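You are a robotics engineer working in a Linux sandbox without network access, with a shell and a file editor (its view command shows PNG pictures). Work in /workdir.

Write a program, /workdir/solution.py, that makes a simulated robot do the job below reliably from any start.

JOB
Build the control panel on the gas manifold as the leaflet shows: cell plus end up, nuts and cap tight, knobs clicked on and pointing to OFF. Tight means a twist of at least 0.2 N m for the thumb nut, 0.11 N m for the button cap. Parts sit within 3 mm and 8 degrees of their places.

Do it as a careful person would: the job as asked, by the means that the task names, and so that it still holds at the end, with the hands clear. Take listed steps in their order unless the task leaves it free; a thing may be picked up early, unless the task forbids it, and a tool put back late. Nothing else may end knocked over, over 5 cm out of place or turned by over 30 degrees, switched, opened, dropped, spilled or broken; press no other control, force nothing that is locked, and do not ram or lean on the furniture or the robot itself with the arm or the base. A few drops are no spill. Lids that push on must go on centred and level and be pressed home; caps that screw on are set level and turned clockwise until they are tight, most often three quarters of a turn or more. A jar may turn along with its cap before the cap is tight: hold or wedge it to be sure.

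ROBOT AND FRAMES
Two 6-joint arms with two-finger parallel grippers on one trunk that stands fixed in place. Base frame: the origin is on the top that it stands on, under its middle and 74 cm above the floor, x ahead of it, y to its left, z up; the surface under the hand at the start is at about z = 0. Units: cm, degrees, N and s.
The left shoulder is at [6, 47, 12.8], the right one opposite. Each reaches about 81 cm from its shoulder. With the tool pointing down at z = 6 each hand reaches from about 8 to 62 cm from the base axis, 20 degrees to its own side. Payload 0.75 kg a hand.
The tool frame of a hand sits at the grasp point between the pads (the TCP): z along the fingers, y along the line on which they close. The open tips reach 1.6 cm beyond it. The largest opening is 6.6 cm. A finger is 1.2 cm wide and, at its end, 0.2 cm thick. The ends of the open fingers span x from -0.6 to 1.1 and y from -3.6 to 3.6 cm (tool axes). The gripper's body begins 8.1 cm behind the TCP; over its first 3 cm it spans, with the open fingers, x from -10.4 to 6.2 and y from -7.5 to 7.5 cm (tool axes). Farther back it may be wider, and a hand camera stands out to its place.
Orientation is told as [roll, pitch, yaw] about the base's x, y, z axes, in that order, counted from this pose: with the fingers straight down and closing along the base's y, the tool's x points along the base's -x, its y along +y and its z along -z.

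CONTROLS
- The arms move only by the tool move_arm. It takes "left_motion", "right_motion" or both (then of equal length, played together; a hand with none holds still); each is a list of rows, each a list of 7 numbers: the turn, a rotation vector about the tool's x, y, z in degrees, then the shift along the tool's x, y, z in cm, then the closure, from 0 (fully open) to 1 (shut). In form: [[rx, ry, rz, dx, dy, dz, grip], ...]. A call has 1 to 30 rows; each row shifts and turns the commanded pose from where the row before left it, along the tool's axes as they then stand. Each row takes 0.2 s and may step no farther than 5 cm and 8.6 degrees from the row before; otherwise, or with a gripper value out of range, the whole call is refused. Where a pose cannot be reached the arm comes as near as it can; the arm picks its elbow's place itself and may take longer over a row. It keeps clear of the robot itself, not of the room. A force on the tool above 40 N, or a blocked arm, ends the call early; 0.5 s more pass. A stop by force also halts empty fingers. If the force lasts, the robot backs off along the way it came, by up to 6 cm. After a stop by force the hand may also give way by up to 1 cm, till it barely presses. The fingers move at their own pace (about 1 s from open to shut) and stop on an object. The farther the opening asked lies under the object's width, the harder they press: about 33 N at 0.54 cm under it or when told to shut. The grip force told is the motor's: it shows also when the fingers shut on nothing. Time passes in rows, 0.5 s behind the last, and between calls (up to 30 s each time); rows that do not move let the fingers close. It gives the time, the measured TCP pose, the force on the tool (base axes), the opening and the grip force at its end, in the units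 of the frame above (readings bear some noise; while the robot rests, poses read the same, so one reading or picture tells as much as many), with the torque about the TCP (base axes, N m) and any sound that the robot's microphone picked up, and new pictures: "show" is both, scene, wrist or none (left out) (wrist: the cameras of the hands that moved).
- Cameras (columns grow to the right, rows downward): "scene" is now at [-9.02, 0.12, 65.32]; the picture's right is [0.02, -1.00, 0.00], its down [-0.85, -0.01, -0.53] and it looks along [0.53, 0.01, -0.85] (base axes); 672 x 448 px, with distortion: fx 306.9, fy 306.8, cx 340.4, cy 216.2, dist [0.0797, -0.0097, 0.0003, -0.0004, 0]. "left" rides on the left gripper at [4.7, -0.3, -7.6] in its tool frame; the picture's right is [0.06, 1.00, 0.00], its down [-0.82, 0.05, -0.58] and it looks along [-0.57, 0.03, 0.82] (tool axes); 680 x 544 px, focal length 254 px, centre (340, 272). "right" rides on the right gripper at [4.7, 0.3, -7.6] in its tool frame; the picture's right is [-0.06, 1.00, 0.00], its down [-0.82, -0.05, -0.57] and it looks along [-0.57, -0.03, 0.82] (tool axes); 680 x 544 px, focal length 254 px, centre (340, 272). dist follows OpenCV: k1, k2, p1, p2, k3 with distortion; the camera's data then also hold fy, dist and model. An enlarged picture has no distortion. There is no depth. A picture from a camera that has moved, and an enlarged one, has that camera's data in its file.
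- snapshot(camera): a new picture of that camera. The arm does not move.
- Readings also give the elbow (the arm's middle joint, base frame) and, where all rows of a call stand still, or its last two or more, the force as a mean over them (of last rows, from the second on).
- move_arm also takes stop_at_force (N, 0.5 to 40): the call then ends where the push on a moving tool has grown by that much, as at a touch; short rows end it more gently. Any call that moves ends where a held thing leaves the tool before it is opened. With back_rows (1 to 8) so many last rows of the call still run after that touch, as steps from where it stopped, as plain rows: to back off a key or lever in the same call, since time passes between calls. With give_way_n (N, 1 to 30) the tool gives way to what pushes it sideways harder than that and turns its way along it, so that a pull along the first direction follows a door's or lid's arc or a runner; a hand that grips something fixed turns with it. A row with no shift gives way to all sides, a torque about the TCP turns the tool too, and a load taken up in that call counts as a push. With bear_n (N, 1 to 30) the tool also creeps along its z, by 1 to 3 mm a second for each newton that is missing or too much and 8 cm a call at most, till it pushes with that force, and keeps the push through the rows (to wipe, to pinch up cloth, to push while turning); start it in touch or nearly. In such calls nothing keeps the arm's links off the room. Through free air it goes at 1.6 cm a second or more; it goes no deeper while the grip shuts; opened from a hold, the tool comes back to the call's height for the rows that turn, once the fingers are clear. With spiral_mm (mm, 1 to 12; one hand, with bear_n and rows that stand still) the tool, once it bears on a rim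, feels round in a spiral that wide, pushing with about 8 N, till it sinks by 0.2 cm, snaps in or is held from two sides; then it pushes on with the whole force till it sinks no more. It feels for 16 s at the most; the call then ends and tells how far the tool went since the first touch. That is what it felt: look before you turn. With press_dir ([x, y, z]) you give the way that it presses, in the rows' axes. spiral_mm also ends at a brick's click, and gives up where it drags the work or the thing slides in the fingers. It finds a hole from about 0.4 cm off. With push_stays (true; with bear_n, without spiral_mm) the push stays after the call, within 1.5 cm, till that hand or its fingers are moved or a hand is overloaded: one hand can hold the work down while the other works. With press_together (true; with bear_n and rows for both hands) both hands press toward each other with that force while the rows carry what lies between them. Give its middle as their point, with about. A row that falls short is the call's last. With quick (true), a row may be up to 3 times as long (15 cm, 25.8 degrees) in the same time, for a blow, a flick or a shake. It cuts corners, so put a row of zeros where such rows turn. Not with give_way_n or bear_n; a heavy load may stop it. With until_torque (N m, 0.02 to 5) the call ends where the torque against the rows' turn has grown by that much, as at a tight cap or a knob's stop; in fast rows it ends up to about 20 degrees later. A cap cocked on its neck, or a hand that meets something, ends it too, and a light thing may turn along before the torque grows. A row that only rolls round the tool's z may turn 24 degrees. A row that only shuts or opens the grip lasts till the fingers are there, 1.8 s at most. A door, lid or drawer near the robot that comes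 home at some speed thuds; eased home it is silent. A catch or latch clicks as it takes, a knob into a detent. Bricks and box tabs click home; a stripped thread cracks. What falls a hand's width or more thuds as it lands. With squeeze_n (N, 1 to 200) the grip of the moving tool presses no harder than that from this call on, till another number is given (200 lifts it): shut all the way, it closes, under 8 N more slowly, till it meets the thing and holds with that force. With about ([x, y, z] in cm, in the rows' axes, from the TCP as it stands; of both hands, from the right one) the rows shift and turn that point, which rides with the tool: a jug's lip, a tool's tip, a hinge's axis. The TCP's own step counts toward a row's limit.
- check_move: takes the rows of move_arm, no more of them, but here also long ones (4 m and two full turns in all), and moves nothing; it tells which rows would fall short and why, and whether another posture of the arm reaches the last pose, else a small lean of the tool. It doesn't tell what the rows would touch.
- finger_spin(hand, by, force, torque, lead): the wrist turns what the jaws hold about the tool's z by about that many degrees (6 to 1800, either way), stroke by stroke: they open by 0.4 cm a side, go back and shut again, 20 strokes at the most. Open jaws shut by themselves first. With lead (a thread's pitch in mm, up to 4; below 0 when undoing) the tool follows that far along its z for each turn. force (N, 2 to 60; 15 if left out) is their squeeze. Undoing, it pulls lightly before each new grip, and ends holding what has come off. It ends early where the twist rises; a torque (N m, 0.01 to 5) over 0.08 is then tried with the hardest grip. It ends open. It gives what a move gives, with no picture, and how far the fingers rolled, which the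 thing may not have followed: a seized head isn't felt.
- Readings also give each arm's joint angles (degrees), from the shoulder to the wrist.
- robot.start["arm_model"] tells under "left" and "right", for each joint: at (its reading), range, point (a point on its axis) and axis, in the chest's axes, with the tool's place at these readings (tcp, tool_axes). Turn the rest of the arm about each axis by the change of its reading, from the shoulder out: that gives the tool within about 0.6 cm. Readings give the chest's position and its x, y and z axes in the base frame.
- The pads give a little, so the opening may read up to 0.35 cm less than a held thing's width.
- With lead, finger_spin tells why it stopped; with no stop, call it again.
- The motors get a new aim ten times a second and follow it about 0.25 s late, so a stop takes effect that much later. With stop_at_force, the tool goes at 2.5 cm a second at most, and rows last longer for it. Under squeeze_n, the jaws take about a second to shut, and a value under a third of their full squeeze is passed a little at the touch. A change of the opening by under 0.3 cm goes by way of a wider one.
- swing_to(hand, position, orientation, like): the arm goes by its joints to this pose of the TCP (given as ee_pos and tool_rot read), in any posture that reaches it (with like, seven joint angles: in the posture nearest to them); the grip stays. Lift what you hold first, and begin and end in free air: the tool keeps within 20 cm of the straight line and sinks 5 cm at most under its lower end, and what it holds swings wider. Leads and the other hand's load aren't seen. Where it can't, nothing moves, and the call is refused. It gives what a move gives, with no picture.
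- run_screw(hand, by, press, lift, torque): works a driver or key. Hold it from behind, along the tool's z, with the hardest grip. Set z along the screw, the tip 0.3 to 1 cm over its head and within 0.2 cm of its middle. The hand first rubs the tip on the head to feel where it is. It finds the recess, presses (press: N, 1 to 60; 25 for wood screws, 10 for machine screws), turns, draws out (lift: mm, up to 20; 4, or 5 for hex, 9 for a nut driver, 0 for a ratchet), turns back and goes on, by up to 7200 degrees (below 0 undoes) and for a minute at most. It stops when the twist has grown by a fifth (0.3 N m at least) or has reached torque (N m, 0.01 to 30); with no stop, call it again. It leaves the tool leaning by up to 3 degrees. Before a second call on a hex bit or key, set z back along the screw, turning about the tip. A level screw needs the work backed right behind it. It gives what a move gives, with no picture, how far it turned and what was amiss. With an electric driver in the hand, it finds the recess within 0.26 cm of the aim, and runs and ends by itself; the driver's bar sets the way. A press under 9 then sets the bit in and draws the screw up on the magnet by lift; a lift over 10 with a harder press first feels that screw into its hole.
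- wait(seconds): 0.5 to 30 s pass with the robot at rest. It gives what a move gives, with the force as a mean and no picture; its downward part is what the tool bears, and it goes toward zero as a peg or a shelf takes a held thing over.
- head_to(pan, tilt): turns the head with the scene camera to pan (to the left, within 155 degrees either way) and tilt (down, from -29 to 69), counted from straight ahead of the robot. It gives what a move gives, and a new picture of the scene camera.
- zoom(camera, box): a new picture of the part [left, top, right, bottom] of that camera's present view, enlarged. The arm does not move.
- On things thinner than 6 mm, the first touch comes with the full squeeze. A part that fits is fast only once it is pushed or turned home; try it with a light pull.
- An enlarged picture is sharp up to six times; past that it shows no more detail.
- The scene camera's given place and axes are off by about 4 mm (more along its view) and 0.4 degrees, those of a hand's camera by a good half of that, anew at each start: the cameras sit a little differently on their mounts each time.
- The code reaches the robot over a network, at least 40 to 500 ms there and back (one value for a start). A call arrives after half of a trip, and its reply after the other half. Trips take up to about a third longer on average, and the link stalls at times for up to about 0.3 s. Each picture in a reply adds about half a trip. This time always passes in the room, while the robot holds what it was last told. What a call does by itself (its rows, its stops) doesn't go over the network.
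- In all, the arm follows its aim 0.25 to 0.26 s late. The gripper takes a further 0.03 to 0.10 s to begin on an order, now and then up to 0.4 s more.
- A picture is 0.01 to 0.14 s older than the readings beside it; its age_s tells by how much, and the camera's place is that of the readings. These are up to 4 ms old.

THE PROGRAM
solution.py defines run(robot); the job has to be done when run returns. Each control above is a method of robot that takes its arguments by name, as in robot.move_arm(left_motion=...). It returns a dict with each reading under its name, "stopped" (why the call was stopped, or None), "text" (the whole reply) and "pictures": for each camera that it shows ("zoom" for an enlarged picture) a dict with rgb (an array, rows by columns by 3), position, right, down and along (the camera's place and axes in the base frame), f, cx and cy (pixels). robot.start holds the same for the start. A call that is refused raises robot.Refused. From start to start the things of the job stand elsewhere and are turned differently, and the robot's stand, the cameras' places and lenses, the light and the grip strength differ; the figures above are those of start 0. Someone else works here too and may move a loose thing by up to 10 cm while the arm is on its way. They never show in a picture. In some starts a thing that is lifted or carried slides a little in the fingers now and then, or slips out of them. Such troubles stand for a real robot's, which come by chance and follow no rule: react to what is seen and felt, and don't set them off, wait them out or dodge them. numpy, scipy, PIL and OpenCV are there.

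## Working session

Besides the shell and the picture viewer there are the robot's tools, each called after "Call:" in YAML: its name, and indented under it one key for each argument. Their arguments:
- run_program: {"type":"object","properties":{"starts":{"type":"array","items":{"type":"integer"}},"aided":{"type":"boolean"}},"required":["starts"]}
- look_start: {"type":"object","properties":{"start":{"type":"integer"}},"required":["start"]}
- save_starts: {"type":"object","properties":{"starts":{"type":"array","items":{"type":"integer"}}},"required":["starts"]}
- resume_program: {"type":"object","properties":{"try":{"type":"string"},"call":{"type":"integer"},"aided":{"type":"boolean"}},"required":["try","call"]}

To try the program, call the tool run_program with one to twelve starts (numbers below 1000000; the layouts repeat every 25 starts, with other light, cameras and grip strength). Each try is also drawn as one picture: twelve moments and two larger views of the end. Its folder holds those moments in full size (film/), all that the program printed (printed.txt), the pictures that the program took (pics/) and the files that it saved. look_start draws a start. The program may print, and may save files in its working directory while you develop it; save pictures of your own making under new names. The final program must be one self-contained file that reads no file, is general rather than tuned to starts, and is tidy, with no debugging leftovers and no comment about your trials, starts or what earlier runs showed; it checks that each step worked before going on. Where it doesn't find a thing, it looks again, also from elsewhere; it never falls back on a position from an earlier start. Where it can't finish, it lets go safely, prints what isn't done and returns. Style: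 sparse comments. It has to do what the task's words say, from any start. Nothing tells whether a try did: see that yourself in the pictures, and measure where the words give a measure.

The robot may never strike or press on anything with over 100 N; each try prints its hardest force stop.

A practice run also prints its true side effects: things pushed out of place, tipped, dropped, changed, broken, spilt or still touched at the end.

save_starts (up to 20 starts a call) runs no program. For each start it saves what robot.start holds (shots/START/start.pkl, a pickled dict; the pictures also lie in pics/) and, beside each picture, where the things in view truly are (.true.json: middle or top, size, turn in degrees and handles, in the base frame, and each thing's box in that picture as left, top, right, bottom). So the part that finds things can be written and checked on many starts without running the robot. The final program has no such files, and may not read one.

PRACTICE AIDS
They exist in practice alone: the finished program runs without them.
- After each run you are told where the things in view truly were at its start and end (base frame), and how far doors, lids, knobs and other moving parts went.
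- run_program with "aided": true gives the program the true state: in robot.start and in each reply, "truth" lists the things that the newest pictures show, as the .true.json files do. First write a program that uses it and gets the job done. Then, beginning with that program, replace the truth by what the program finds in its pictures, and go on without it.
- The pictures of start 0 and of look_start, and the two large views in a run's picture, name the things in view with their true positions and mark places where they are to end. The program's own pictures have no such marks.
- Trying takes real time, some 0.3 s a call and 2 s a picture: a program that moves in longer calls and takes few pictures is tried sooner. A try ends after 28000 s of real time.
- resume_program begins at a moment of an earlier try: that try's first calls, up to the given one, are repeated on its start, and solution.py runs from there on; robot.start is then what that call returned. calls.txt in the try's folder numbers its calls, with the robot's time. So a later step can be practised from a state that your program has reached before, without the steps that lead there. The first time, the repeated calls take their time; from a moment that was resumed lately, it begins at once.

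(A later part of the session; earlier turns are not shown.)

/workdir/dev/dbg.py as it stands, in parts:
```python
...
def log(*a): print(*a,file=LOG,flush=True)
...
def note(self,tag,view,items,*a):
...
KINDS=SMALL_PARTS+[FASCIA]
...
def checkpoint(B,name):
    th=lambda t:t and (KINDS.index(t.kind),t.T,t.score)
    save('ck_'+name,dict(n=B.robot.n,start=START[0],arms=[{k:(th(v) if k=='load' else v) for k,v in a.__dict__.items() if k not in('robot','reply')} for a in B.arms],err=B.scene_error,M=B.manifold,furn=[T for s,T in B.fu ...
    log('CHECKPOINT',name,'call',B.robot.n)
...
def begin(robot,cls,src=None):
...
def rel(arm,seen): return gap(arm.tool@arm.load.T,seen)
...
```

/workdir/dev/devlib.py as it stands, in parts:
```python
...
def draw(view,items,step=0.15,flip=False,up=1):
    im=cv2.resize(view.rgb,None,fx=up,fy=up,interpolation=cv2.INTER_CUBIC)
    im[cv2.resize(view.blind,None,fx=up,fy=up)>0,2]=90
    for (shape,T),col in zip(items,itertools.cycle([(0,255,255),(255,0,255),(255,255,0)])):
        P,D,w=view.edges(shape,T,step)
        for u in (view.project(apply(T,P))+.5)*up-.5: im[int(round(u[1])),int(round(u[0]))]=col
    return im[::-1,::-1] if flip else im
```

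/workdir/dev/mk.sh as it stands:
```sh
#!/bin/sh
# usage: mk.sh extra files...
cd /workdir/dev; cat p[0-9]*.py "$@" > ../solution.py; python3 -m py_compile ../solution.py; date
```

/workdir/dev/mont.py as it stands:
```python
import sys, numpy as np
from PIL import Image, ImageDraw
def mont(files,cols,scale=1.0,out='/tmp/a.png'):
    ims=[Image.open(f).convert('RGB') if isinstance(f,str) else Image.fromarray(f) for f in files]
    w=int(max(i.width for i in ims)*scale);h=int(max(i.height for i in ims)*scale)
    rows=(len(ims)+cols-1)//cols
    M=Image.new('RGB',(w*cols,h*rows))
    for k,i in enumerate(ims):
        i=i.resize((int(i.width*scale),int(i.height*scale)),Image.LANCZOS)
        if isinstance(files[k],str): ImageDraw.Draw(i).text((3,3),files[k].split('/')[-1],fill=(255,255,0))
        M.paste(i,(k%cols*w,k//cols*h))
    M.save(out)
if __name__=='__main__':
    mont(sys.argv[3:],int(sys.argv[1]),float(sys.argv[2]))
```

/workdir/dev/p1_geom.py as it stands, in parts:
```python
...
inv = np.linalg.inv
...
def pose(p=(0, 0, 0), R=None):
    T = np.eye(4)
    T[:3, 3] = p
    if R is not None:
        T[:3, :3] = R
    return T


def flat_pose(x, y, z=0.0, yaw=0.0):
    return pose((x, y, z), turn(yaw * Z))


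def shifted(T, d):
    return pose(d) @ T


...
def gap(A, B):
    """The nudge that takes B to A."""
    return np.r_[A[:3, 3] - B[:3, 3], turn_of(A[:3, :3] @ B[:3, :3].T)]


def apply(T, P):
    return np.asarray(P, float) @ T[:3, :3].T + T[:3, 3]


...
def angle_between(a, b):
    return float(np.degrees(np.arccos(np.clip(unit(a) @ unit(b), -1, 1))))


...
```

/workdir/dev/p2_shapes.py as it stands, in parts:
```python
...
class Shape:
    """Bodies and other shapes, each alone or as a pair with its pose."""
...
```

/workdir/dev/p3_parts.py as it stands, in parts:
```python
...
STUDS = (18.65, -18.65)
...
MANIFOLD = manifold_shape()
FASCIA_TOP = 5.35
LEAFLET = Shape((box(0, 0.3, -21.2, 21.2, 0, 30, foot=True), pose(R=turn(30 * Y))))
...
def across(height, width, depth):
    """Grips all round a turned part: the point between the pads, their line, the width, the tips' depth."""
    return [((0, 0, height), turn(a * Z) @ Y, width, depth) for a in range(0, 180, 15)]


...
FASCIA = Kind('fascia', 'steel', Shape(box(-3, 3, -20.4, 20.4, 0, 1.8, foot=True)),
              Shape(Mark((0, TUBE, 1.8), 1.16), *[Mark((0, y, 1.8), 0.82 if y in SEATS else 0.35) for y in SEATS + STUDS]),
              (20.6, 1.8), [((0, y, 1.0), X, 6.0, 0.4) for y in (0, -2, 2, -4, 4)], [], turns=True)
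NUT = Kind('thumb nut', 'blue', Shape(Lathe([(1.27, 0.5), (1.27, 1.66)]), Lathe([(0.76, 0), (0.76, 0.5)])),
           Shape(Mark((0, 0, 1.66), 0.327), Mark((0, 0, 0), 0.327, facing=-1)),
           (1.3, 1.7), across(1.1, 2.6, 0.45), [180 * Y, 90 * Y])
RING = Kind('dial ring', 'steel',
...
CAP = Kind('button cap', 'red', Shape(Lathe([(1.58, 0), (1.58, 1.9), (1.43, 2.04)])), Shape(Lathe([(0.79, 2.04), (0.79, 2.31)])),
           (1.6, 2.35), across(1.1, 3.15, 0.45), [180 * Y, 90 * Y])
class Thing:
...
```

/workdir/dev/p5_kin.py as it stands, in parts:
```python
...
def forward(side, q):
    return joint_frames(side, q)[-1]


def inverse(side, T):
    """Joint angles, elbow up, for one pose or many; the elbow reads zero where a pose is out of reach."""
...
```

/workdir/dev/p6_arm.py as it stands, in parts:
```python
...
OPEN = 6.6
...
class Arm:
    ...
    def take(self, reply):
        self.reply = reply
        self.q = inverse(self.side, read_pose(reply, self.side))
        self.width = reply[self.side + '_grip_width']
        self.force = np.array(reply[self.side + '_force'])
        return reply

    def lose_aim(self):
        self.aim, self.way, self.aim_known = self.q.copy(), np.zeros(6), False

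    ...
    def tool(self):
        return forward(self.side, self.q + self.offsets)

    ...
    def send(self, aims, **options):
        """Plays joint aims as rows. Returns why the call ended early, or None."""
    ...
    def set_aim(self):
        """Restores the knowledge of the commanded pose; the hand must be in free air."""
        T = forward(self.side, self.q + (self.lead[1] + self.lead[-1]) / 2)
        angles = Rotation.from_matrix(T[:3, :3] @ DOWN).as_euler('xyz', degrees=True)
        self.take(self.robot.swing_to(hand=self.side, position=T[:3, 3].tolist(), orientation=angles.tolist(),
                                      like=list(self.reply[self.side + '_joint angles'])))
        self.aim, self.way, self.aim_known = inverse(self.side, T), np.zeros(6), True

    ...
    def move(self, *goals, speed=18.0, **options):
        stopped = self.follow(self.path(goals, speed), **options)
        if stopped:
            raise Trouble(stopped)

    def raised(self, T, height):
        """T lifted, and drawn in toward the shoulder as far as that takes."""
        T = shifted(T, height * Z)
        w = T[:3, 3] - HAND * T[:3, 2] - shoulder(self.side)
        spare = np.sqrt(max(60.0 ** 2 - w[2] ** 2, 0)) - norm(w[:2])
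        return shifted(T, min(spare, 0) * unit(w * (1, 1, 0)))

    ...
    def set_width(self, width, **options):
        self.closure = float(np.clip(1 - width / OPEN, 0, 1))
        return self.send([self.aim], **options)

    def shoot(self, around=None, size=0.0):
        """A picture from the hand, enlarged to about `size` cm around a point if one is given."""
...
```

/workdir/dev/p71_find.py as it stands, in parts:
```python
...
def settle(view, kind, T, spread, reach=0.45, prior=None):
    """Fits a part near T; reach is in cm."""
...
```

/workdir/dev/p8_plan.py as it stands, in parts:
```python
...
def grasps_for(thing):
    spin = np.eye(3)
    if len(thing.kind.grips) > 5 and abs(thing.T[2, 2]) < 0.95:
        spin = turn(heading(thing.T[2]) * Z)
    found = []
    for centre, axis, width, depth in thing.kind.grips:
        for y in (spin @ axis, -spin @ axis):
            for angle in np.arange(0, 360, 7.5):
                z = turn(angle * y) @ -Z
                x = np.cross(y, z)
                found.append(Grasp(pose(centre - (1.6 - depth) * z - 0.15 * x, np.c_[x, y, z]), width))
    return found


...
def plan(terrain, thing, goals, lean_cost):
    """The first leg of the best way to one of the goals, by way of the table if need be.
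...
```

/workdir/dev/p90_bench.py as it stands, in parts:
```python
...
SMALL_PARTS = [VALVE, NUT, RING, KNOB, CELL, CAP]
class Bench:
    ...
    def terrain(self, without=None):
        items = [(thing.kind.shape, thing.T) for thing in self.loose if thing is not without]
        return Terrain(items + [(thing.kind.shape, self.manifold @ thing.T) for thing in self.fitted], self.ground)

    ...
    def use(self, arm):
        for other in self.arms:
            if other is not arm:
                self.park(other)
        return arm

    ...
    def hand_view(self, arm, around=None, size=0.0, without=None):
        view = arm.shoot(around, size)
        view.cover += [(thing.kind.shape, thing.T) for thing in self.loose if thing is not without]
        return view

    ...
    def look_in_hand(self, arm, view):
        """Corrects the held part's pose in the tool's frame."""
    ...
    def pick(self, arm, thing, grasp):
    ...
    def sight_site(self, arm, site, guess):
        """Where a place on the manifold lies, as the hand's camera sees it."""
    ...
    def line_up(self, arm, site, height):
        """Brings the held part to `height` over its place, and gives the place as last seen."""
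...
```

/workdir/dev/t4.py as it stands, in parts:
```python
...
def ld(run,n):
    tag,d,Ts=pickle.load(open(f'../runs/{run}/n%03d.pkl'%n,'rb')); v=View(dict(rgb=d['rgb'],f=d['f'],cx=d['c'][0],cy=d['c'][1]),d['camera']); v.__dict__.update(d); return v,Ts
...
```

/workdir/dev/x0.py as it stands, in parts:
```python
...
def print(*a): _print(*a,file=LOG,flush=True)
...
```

View /tmp/a.png

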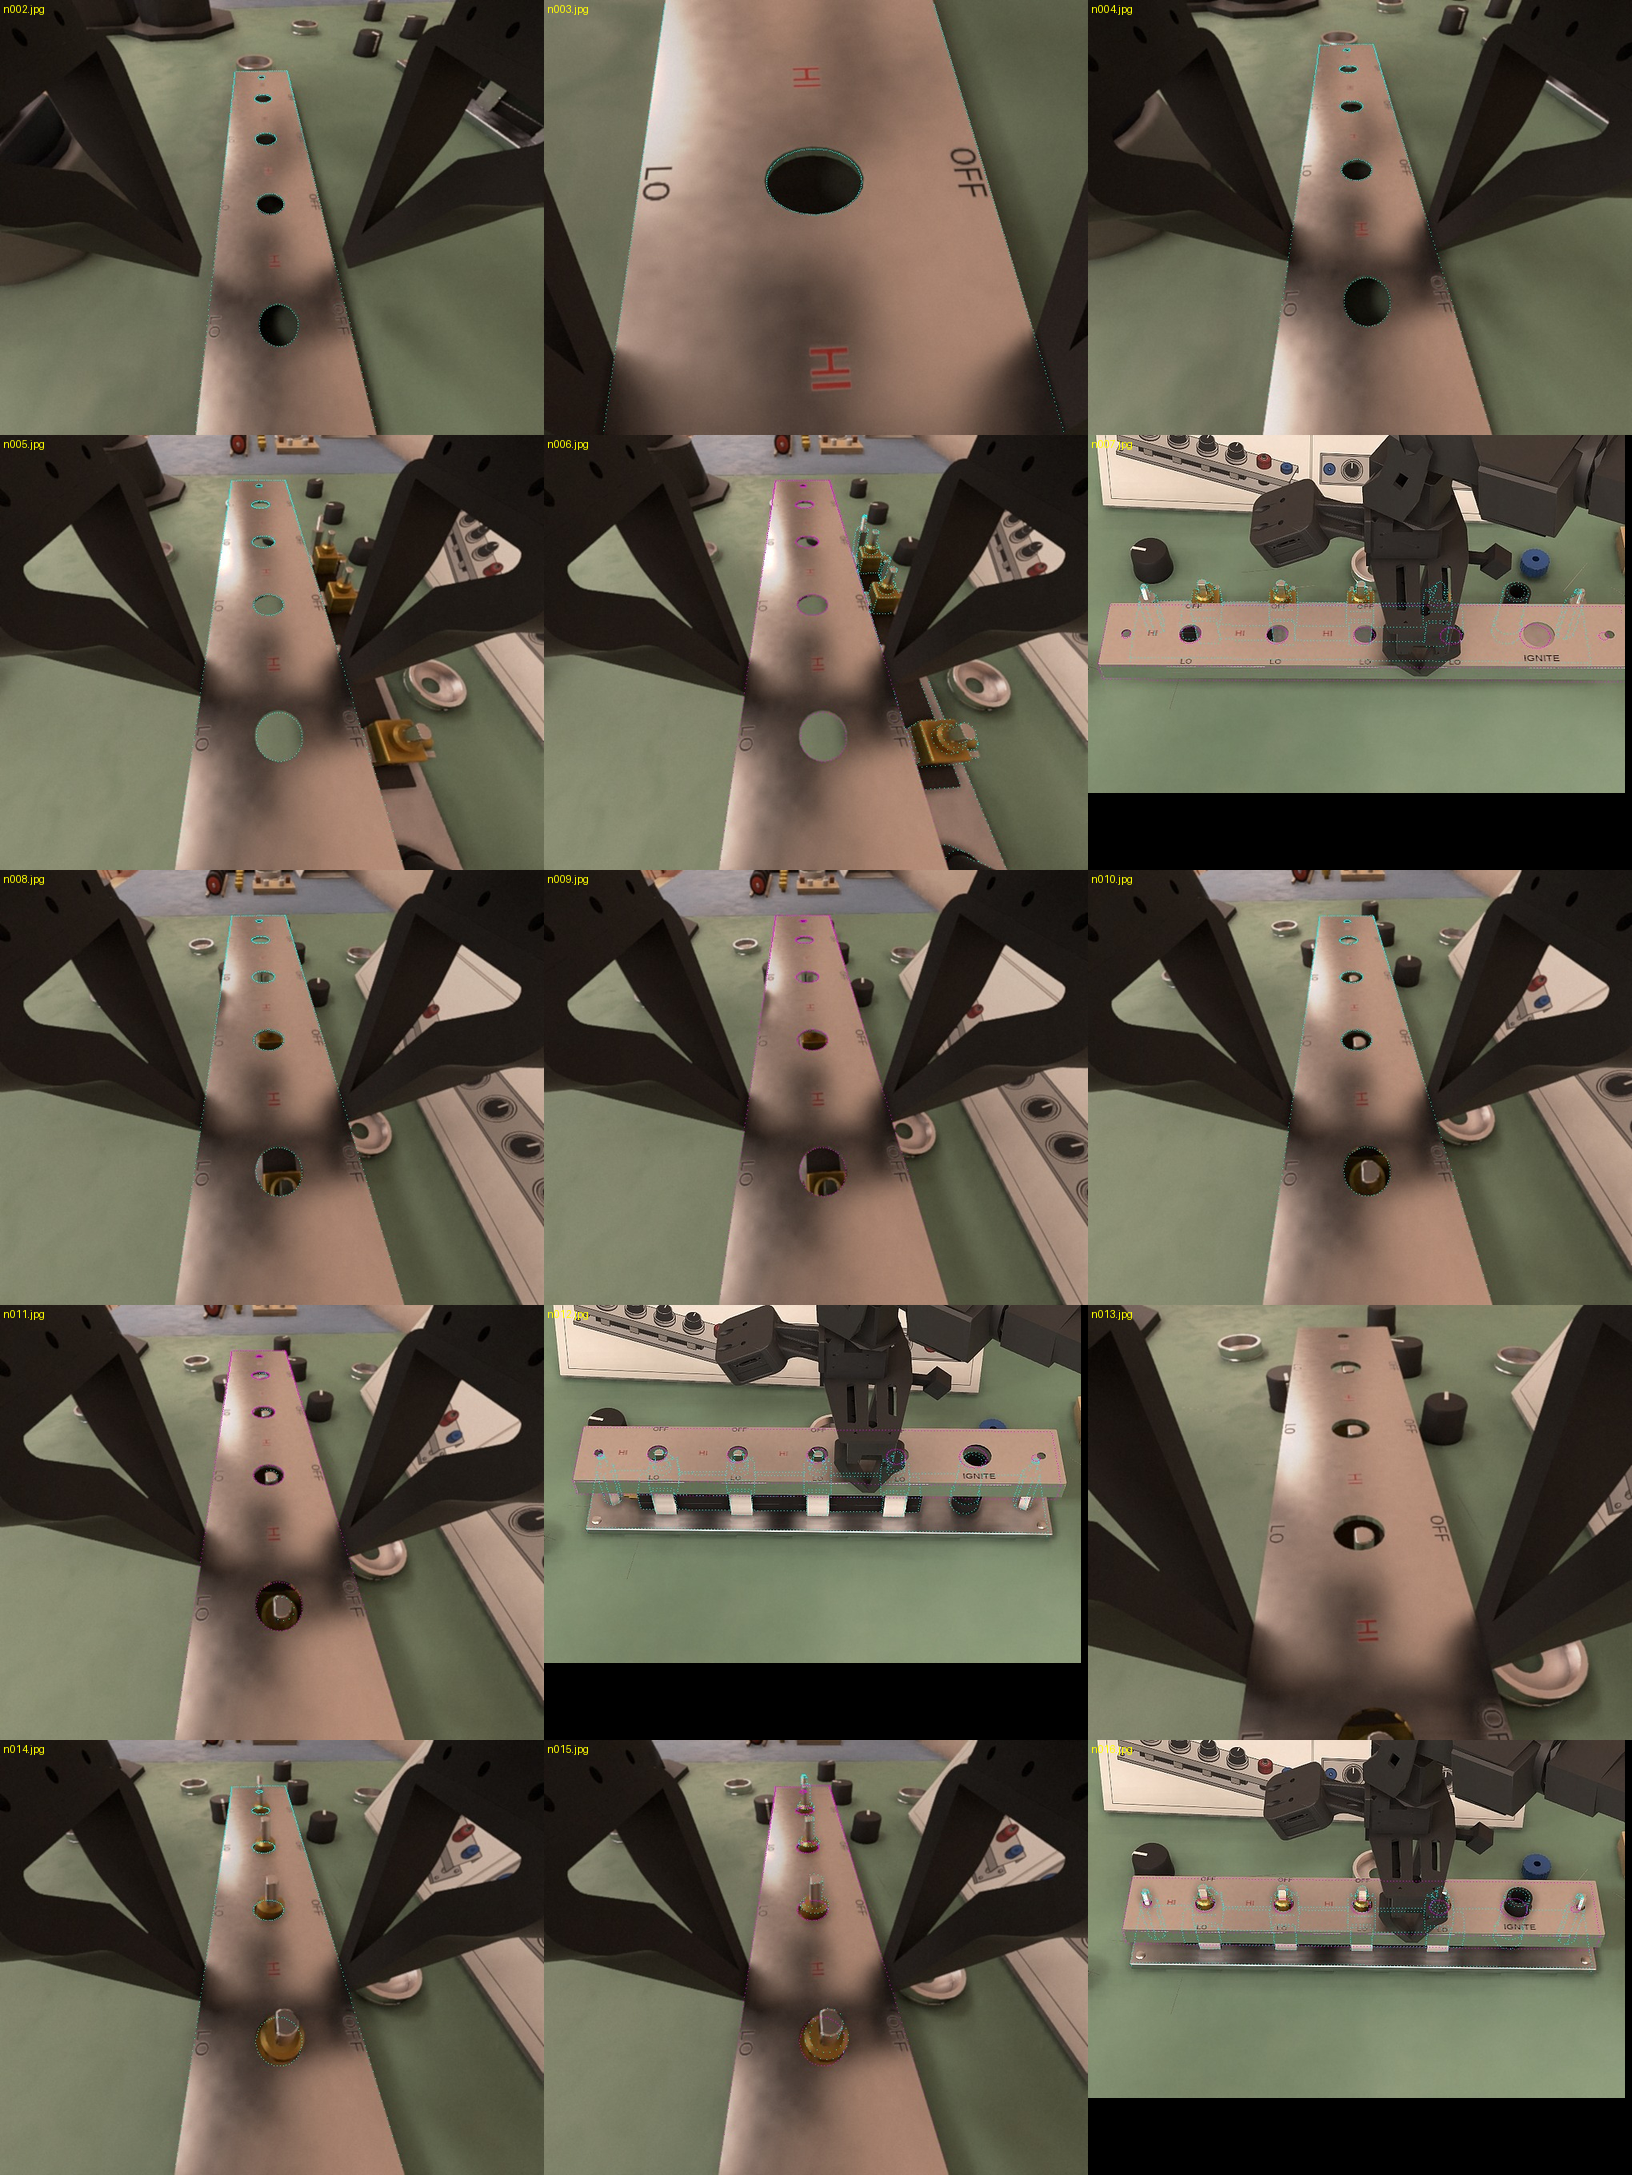

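```bash
cd /workdir/dev && python3 - <<'E'
s=open('p3_parts.py').read()
s=s.replace("FASCIA_TOP = 5.35","FASCIA_TOP = 5.38").replace("across(1.1, 2.6, 0.45)","across(1.1, 2.6, 0.7)")
open('p3_parts.py','w').write(s)
s=open('p8_plan.py').read()
s=s.replace("centre - (1.6 - depth) * z - 0.15 * x","centre - (1.6 - depth) * z - (0 if thing.kind in (NUT, CAP) else 0.15) * x")
open('p8_plan.py','w').write(s)
E
cat > e3.py <<'E'
def run(robot):
  B=begin(robot,Bench,'014_start0/ck_fascia_down')
  try:
    arm=B.arms[1]; arm.set_width(OPEN); arm.load=None; arm.move(arm.raised(arm.tool,5),speed=6,free=False)
    site=flat_pose(0,0,3.58); B.fitted.append(Thing(FASCIA,site)); B.sight_site(arm,site,B.manifold@site)
    checkpoint(B,'fascia')
    th=[t for t in B.loose if t.kind is NUT][0]
    site=flat_pose(0,STUDS[1],FASCIA_TOP)
    goals=[B.manifold@site@flat_pose(0,0,0,a) for a in range(0,360,30)]
    h,g,T,fin=plan(B.terrain(th),th,goals,30); arm=B.use(B.arms[h]); log('PLAN',h,th.middle,T[:3,3],fin,'lean',angle_between((T@g.T)[:3,2],-Z),inverse(arm.side,T@g.T))
    B.pick(arm,th,g); log('held',arm.load.T)
    site=inv(B.manifold)@T
    seen=B.line_up(arm,site,1.8)
    for i in range(9):
        arm.send([inverse(arm.side,shifted(forward(arm.side,arm.aim),-.3*Z))]*3); log('   step',rel(arm,seen),arm.force)
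        if arm.force[2]>7: break
    seen=B.sight_site(arm,site,seen); B.look_in_hand(arm,arm.shoot(apply(arm.tool,arm.load.middle),8)); log('   on',rel(arm,seen))
    checkpoint(B,'nut_on')
    arm.load=None; at=seen.copy()
    for i in range(6):
        rep=arm.take(B.robot.finger_spin(hand=arm.side,by=720,force=15,torque=.26,lead=1)); arm.lose_aim()
        log(rep['t'],arm.tool[:3,3]-seen[:3,3],arm.q,arm.force,arm.width); log(rep['text'][-700:] if i==0 else '')
        v=B.hand_view(arm,seen[:3,3]+Z,7); f=settle(v,NUT,pose(np.r_[seen[:2,3],(arm.tool@inv(g.T))[2,3]]),[.1,.1,.5,3,3,.01]); B.note('nut',v,[(NUT.shape,f.T)],f.share,gap(f.T,seen)[:5])
        if 'tight' in str(rep) or 'twist' in str(rep): break
    arm.set_aim()
  except Trouble as e:
    log('TROUBLE',e); log(traceback.format_exc()[-600:])
E
./mk.sh dbg.py e3.py
```

```text
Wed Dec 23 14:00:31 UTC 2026
```

Call:
resume_program:
  try: "014_start0"
  call: 210

```text
start 0: the program ran to its end; ended at 658 s after 40 calls; force stops 0; side effects: none; picture: runs/015_start0/film.png
truly, at the start (base frame, cm): panel fascia middle [14.6, -3.3, 0.9], turned -97.0 degrees; gas valve middle [29.7, -10.2, 2.6], turned 29.0 degrees; dial ring middle [48.1, -1.5, 0.6], turned -49.0 degrees; gas valve middle [45.7, -28.6, 2.6], turned -113.0 degrees; dial ring middle [28.7, 38.8, 0.6], turned 140.0 degrees; gas valve middle [48.4, -10.0, 2.6], turned -171.0 degrees; dial ring middle [59.1, 33.2, 0.6], turned -121.0 degrees; gas valve middle [42.1, -38.2, 2.6], turned -78.0 degrees; dial ring middle [17.1, 22.0, 0.6], turned 159.0 degrees; igniter cell middle [52.5, -39.4, 2.5], turned 121.0 degrees; valve knob middle [48.1, 19.9, 1.3], turned -12.0 degrees; valve knob middle [45.3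, 45.2, 1.3], turned -44.0 degrees; valve knob middle [46.7, 33.0, 1.3], turned 67.0 degrees; valve knob middle [35.0, 26.2, 1.3], turned -170.0 degrees; thumb nut middle [48.4, -16.6, 0.9], turned 50.0 degrees; thumb nut middle [30.5, -44.3, 0.9], turned -135.0 degrees
truly, at the end (base frame, cm): panel fascia middle [40.1, -0.2, 4.5], turned -90.0 degrees; gas valve middle [40.9, -6.9, 4.7], turned -90.0 degrees; dial ring middle [48.1, -1.5, 0.6], turned -49.0 degrees; gas valve middle [40.9, 6.8, 4.7], turned -90.0 degrees; dial ring middle [28.7, 38.8, 0.6], turned 140.0 degrees; gas valve middle [40.9, 0.0, 4.7], turned -89.0 degrees; dial ring middle [59.1, 33.2, 0.6], turned -121.0 degrees; gas valve middle [40.9, 13.5, 4.7], turned -90.0 degrees; dial ring middle [17.1, 22.0, 0.6], turned 159.0 degrees; igniter cell middle [52.5, -39.4, 2.5], turned 121.0 degrees; valve knob middle [48.1, 19.9, 1.3], turned -12.0 degrees; valve knob middle [45.3, 45.2, 1.3], turned -44.0 degrees; valve knob middle [46.7, 33.0, 1.3], turned 67.0 degrees; valve knob middle [35.0, 26.2, 1.3], turned -170.0 degrees; thumb nut middle [40.2, -18.9, 6.3], turned 114.0 degrees; thumb nut middle [30.5, -44.3, 0.9], turned -135.0 degrees
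```

```bash
cd /workdir/runs/015_start0 && cat log.txt | cut -c1-520; ls n*.jpg | tr '\n' ' '
```

```text
 411.2 #001 site 0.84 [-0.15  0.08 -0.14  0.21 -0.01  0.03]
CHECKPOINT fascia call 213
PLAN 1 [ 48.56 -16.3    0.85] [ 40.41 -18.35   5.38] True lean 2.8432072521862283e-05 [39.78 33.44 78.03  0.   68.53 -5.95]
 416.0 #002 look thumb nut 1.71 [-0.03  0.14 -0.03  0.    0.    0.01]
 418.8 #003 look thumb nut 1.45 [-0.05  0.01 -0.06 -0.    0.    0.  ]
 426.1     at [-0.03 -0.02 -0.24]
 427.6     width 2.31 33.3 [ 0.8  0.2 -0.5]
 429.3 #004 hand 0.86 [ 0.01 -0.    0.08  0.2   1.41 -0.09]
held [[ 0.96 -0.26 -0.03  0.  ]
 [-0.26 -0.97  0.01 -0.01]
 [-0.03 -0.   -1.    1.85]
 [ 0.    0.    0.    1.  ]]
 435.6 #005 site 0.74 [-0.27  0.1   0.23  0.03  0.05  0.01]
 435.6 #006 hand 0.89 [-0.06  0.02  0.11 -0.64  0.64  0.22]
 439.0 #007 site 0.9 [-0.41  0.14  0.28 -0.05  0.08  0.02]
 439.0     miss [-0.24  0.21  0.14 -0.12  0.09 -0.16]
 443.6     trimmed [-0.    0.02  0.21 -0.37 -0.24 -0.16]
   step [ 0.01 -0.05  1.66  0.43  0.16  0.17] [2.4 3.2 0. ]
   step [ 0.08  0.01  1.6   0.63 -0.07  0.08] [ 3.4  1.6 -0.9]
   step [ 0.04  0.    1.42  0.7  -0.14  0.09] [2.7 2.4 0.7]
   step [ 0.13  0.07  1.31  1.02 -0.52  0.1 ] [2.4 2.1 0.9]
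   step [ 0.08  0.03  1.12  1.01 -0.66  0.11] [1.5 1.9 0.2]
   step [ 0.11  0.03  0.95  1.14 -0.81  0.12] [1.4 1.6 4.8]
   step [ 0.14  0.05  0.95  1.21 -0.89  0.13] [-0.2  0.3  7.6]
 454.0 #008 site 0.88 [-0.45  0.15  0.33 -0.06  0.11 -0.01]
 454.0 #009 hand 0.86 [ 0.01  0.01 -0.02 -0.3  -0.09  0.1 ]
   on [ 0.17  0.04  0.92  1.49 -0.76  0.08]
CHECKPOINT nut_on call 241
       call 242 finger_spin {'by': 720, 'force': 15, 'torque': 0.26, 'lead': 1} {'fingers rolled': 720.0, 'strokes': 6}
506.9 [ 0.27 -0.46  2.37] [38.13 29.63 82.01  2.21 65.86 -3.47] [-0.5  0.2 -0.8] 3.64
, 0.3]
left_mean force: [0.23, -0.24, -0.25]
left_torque: [0.01, 0.01, -0.03]
left_grip_width: 3.72
left_gripper_force: 0.0
left_joint angles: [0.3, -29.0, 0.0, 115.0, 1.0, 92.3, -1.0]
left_elbow: [-3.38, 47.11, 41.9]
right_ee_pos: [40.09, -19.35, 8.39]
right_tool_rot: [1.9, -2.6, 40.7]
right_force: [-0.5, 0.2, -0.8]
right_mean force: [-0.22, -0.17, -0.11]
right_torque: [-0.02, 0.04, -0.01]
right_grip_width: 3.64
right_gripper_force: 0.1
right_joint angles: [38.1, 18.4, 0.0, 93.2, 2.2, 66.0, -3.5]
right_elbow: [17.92, -37.71, 39.39]
chest position: [-0.0, -0.01, 12.81]
chest axes: [[1.0, 0.0, 0.0], [0.0, 1.0, 0.0], [0.0, 0.0, 1.0]]
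head pan, tilt: [1.0, 57.8]
fingers rolled: 720.0
strokes: 6
 506.9 #010 nut 0.14476386036960986 [ 0.01 -0.03  0.32  1.02  1.26]
       call 244 finger_spin {'by': 720, 'force': 15, 'torque': 0.26, 'lead': 1} {'fingers rolled': 720.0, 'strokes': 6}
559.3 [ 0.21 -0.45  1.84] [38.13 29.76 82.92  2.36 64.5  -5.59] [ 0.9 -0.6 -0.1] 3.75

 559.3 #011 nut 0.12731006160164268 [-0.05  0.02 -0.2  -0.12  0.47]
       call 246 finger_spin {'by': 720, 'force': 15, 'torque': 0.26, 'lead': 1} {'fingers rolled': 720.0, 'strokes': 6}
612.1 [ 0.37 -0.33  1.7 ] [38.09 30.03 82.82  2.45 64.01 -8.08] [1.  0.8 0.7] 3.75

 612.1 #012 nut 0.15637860082304528 [-0.02 -0.06 -0.2   1.07 -0.47]
       call 248 finger_spin {'by': 720, 'force': 15, 'torque': 0.26, 'lead': 1} {'stopped': 'the twist at the wrist rose to the torque asked for', 'fingers rolled': 262.0, 'strokes': 6}
656.1 [ 0.51 -0.41  2.39] [38.01 30.23 81.04  2.13 66.61 46.81] [-0.9 -0.4  0.4] 5.67

 656.1 #013 nut 0.6899383983572895 [ 0.21 -0.26 -0.18  4.43  0.8 ]
n001.jpg n002.jpg n003.jpg n004.jpg n005.jpg n006.jpg n007.jpg n008.jpg n009.jpg n010.jpg n011.jpg n012.jpg n013.jpg 
```

```bash
cd /workdir/runs/015_start0 && python3 /workdir/dev/mont.py 3 0.7 n001.jpg n003.jpg n004.jpg n007.jpg n009.jpg n010.jpg n011.jpg n012.jpg n013.jpg; tail -5 calls.txt | cut -c1-250
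```

```text
246 612.1 s finger_spin
247 612.5 s zoom
248 656.1 s finger_spin
249 656.4 s zoom
250 657.8 s swing_to
```

View /tmp/a.png

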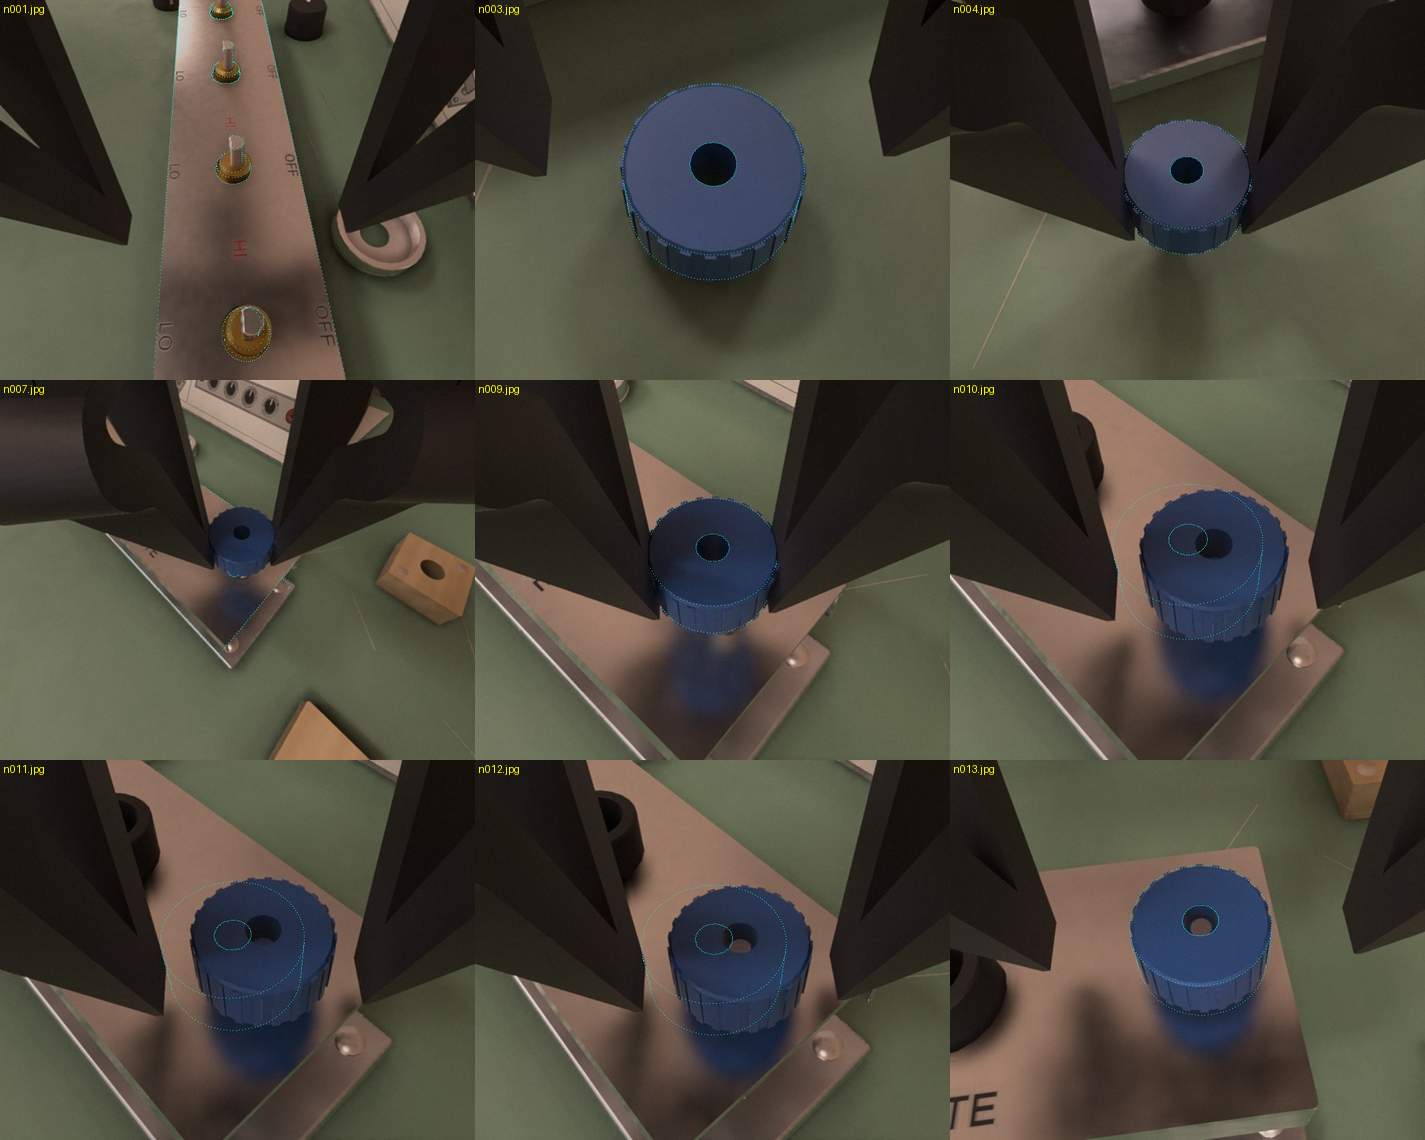

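```bash
cd /workdir/dev && cat devlib.py t4.py; python3 mont.py 2 1.0 ../runs/015_start0/n005.jpg ../runs/015_start0/n008.jpg
```

```text
import pickle, glob, json, sys, os, time
from PIL import Image
from mont import mont
HERE=os.path.dirname(os.path.abspath(__file__))
for _f in sorted(glob.glob(HERE+'/p[0-9]*.py')): exec(compile(open(_f).read(),_f,'exec'))
np.set_printoptions(precision=2, suppress=True, linewidth=220)
def draw(view,items,step=0.15,flip=False,up=1):
    im=cv2.resize(view.rgb,None,fx=up,fy=up,interpolation=cv2.INTER_CUBIC)
    im[cv2.resize(view.blind,None,fx=up,fy=up)>0,2]=90
    for (shape,T),col in zip(items,itertools.cycle([(0,255,255),(255,0,255),(255,255,0)])):
        P,D,w=view.edges(shape,T,step)
        for u in (view.project(apply(T,P))+.5)*up-.5: im[int(round(u[1])),int(round(u[0]))]=col
    return im[::-1,::-1] if flip else im
from devlib import *
def ld(run,n):
    tag,d,Ts=pickle.load(open(f'../runs/{run}/n%03d.pkl'%n,'rb')); v=View(dict(rgb=d['rgb'],f=d['f'],cx=d['c'][0],cy=d['c'][1]),d['camera']); v.__dict__.update(d); return v,Ts
if __name__=='__main__':
  ims=[]
  for n in(5,12,19,28,22,23):
    v,Ts=ld('012_start2',n); g=(255*(v.rgb/255.)**.6).astype(np.uint8)[::-1,::-1]; ims.append(g[60:500,120:560])
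  mont(ims,3,1)
```

View /tmp/a.png

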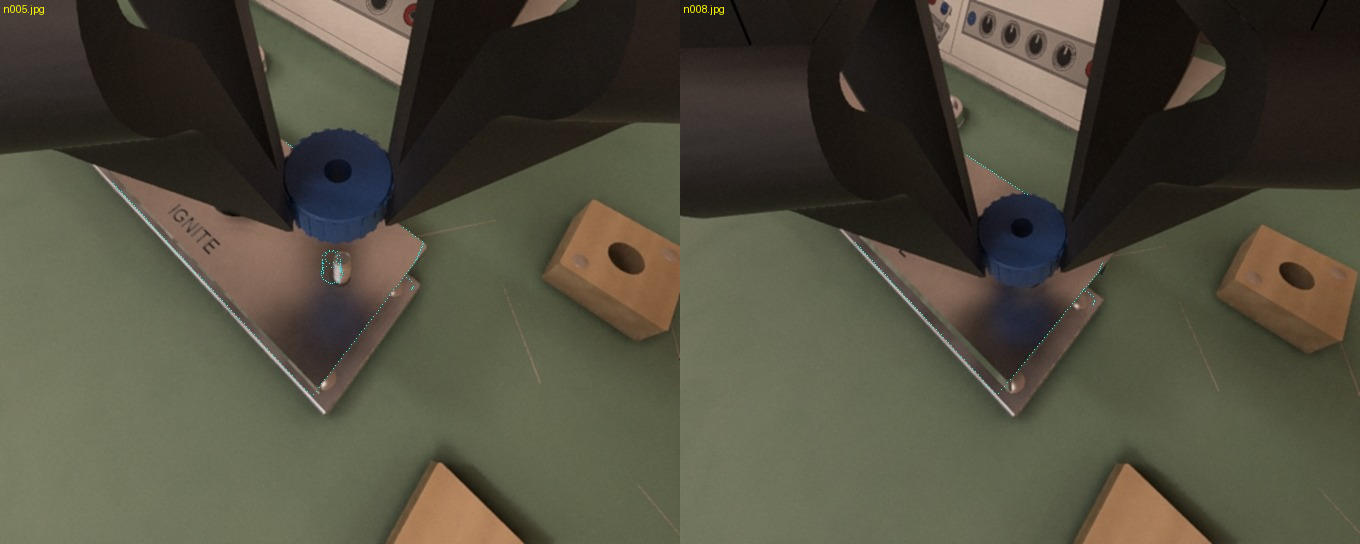

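```bash
cd /workdir/dev && cat > t5.py <<'E'
from t4 import *
c=pickle.load(open('../runs/015_start0/ck_nut_on.pkl','rb')); M=c['M']; KINDS=SMALL_PARTS+[FASCIA]
A=Shape(MANIFOLD,*[(KINDS[k].shape,T) for k,T,_ in c['fitted']])
ims=[]
for n in (5,8):
    v,Ts=ld('015_start0',n); v.rgb=(255*(v.rgb/255.)**.7).astype(np.uint8); print(v.eye, apply(inv(M),v.eye))
    ims.append(draw(v,[(A,M)],.1,True,2)[300:900,300:1000])
mont(ims,2,1)
E
python3 t5.py
```

```text
[ 36.82 -21.52  18.42] [ -3.64 -21.77  18.42]
[ 36.25 -21.71  15.45] [ -4.2  -21.96  15.45]
```

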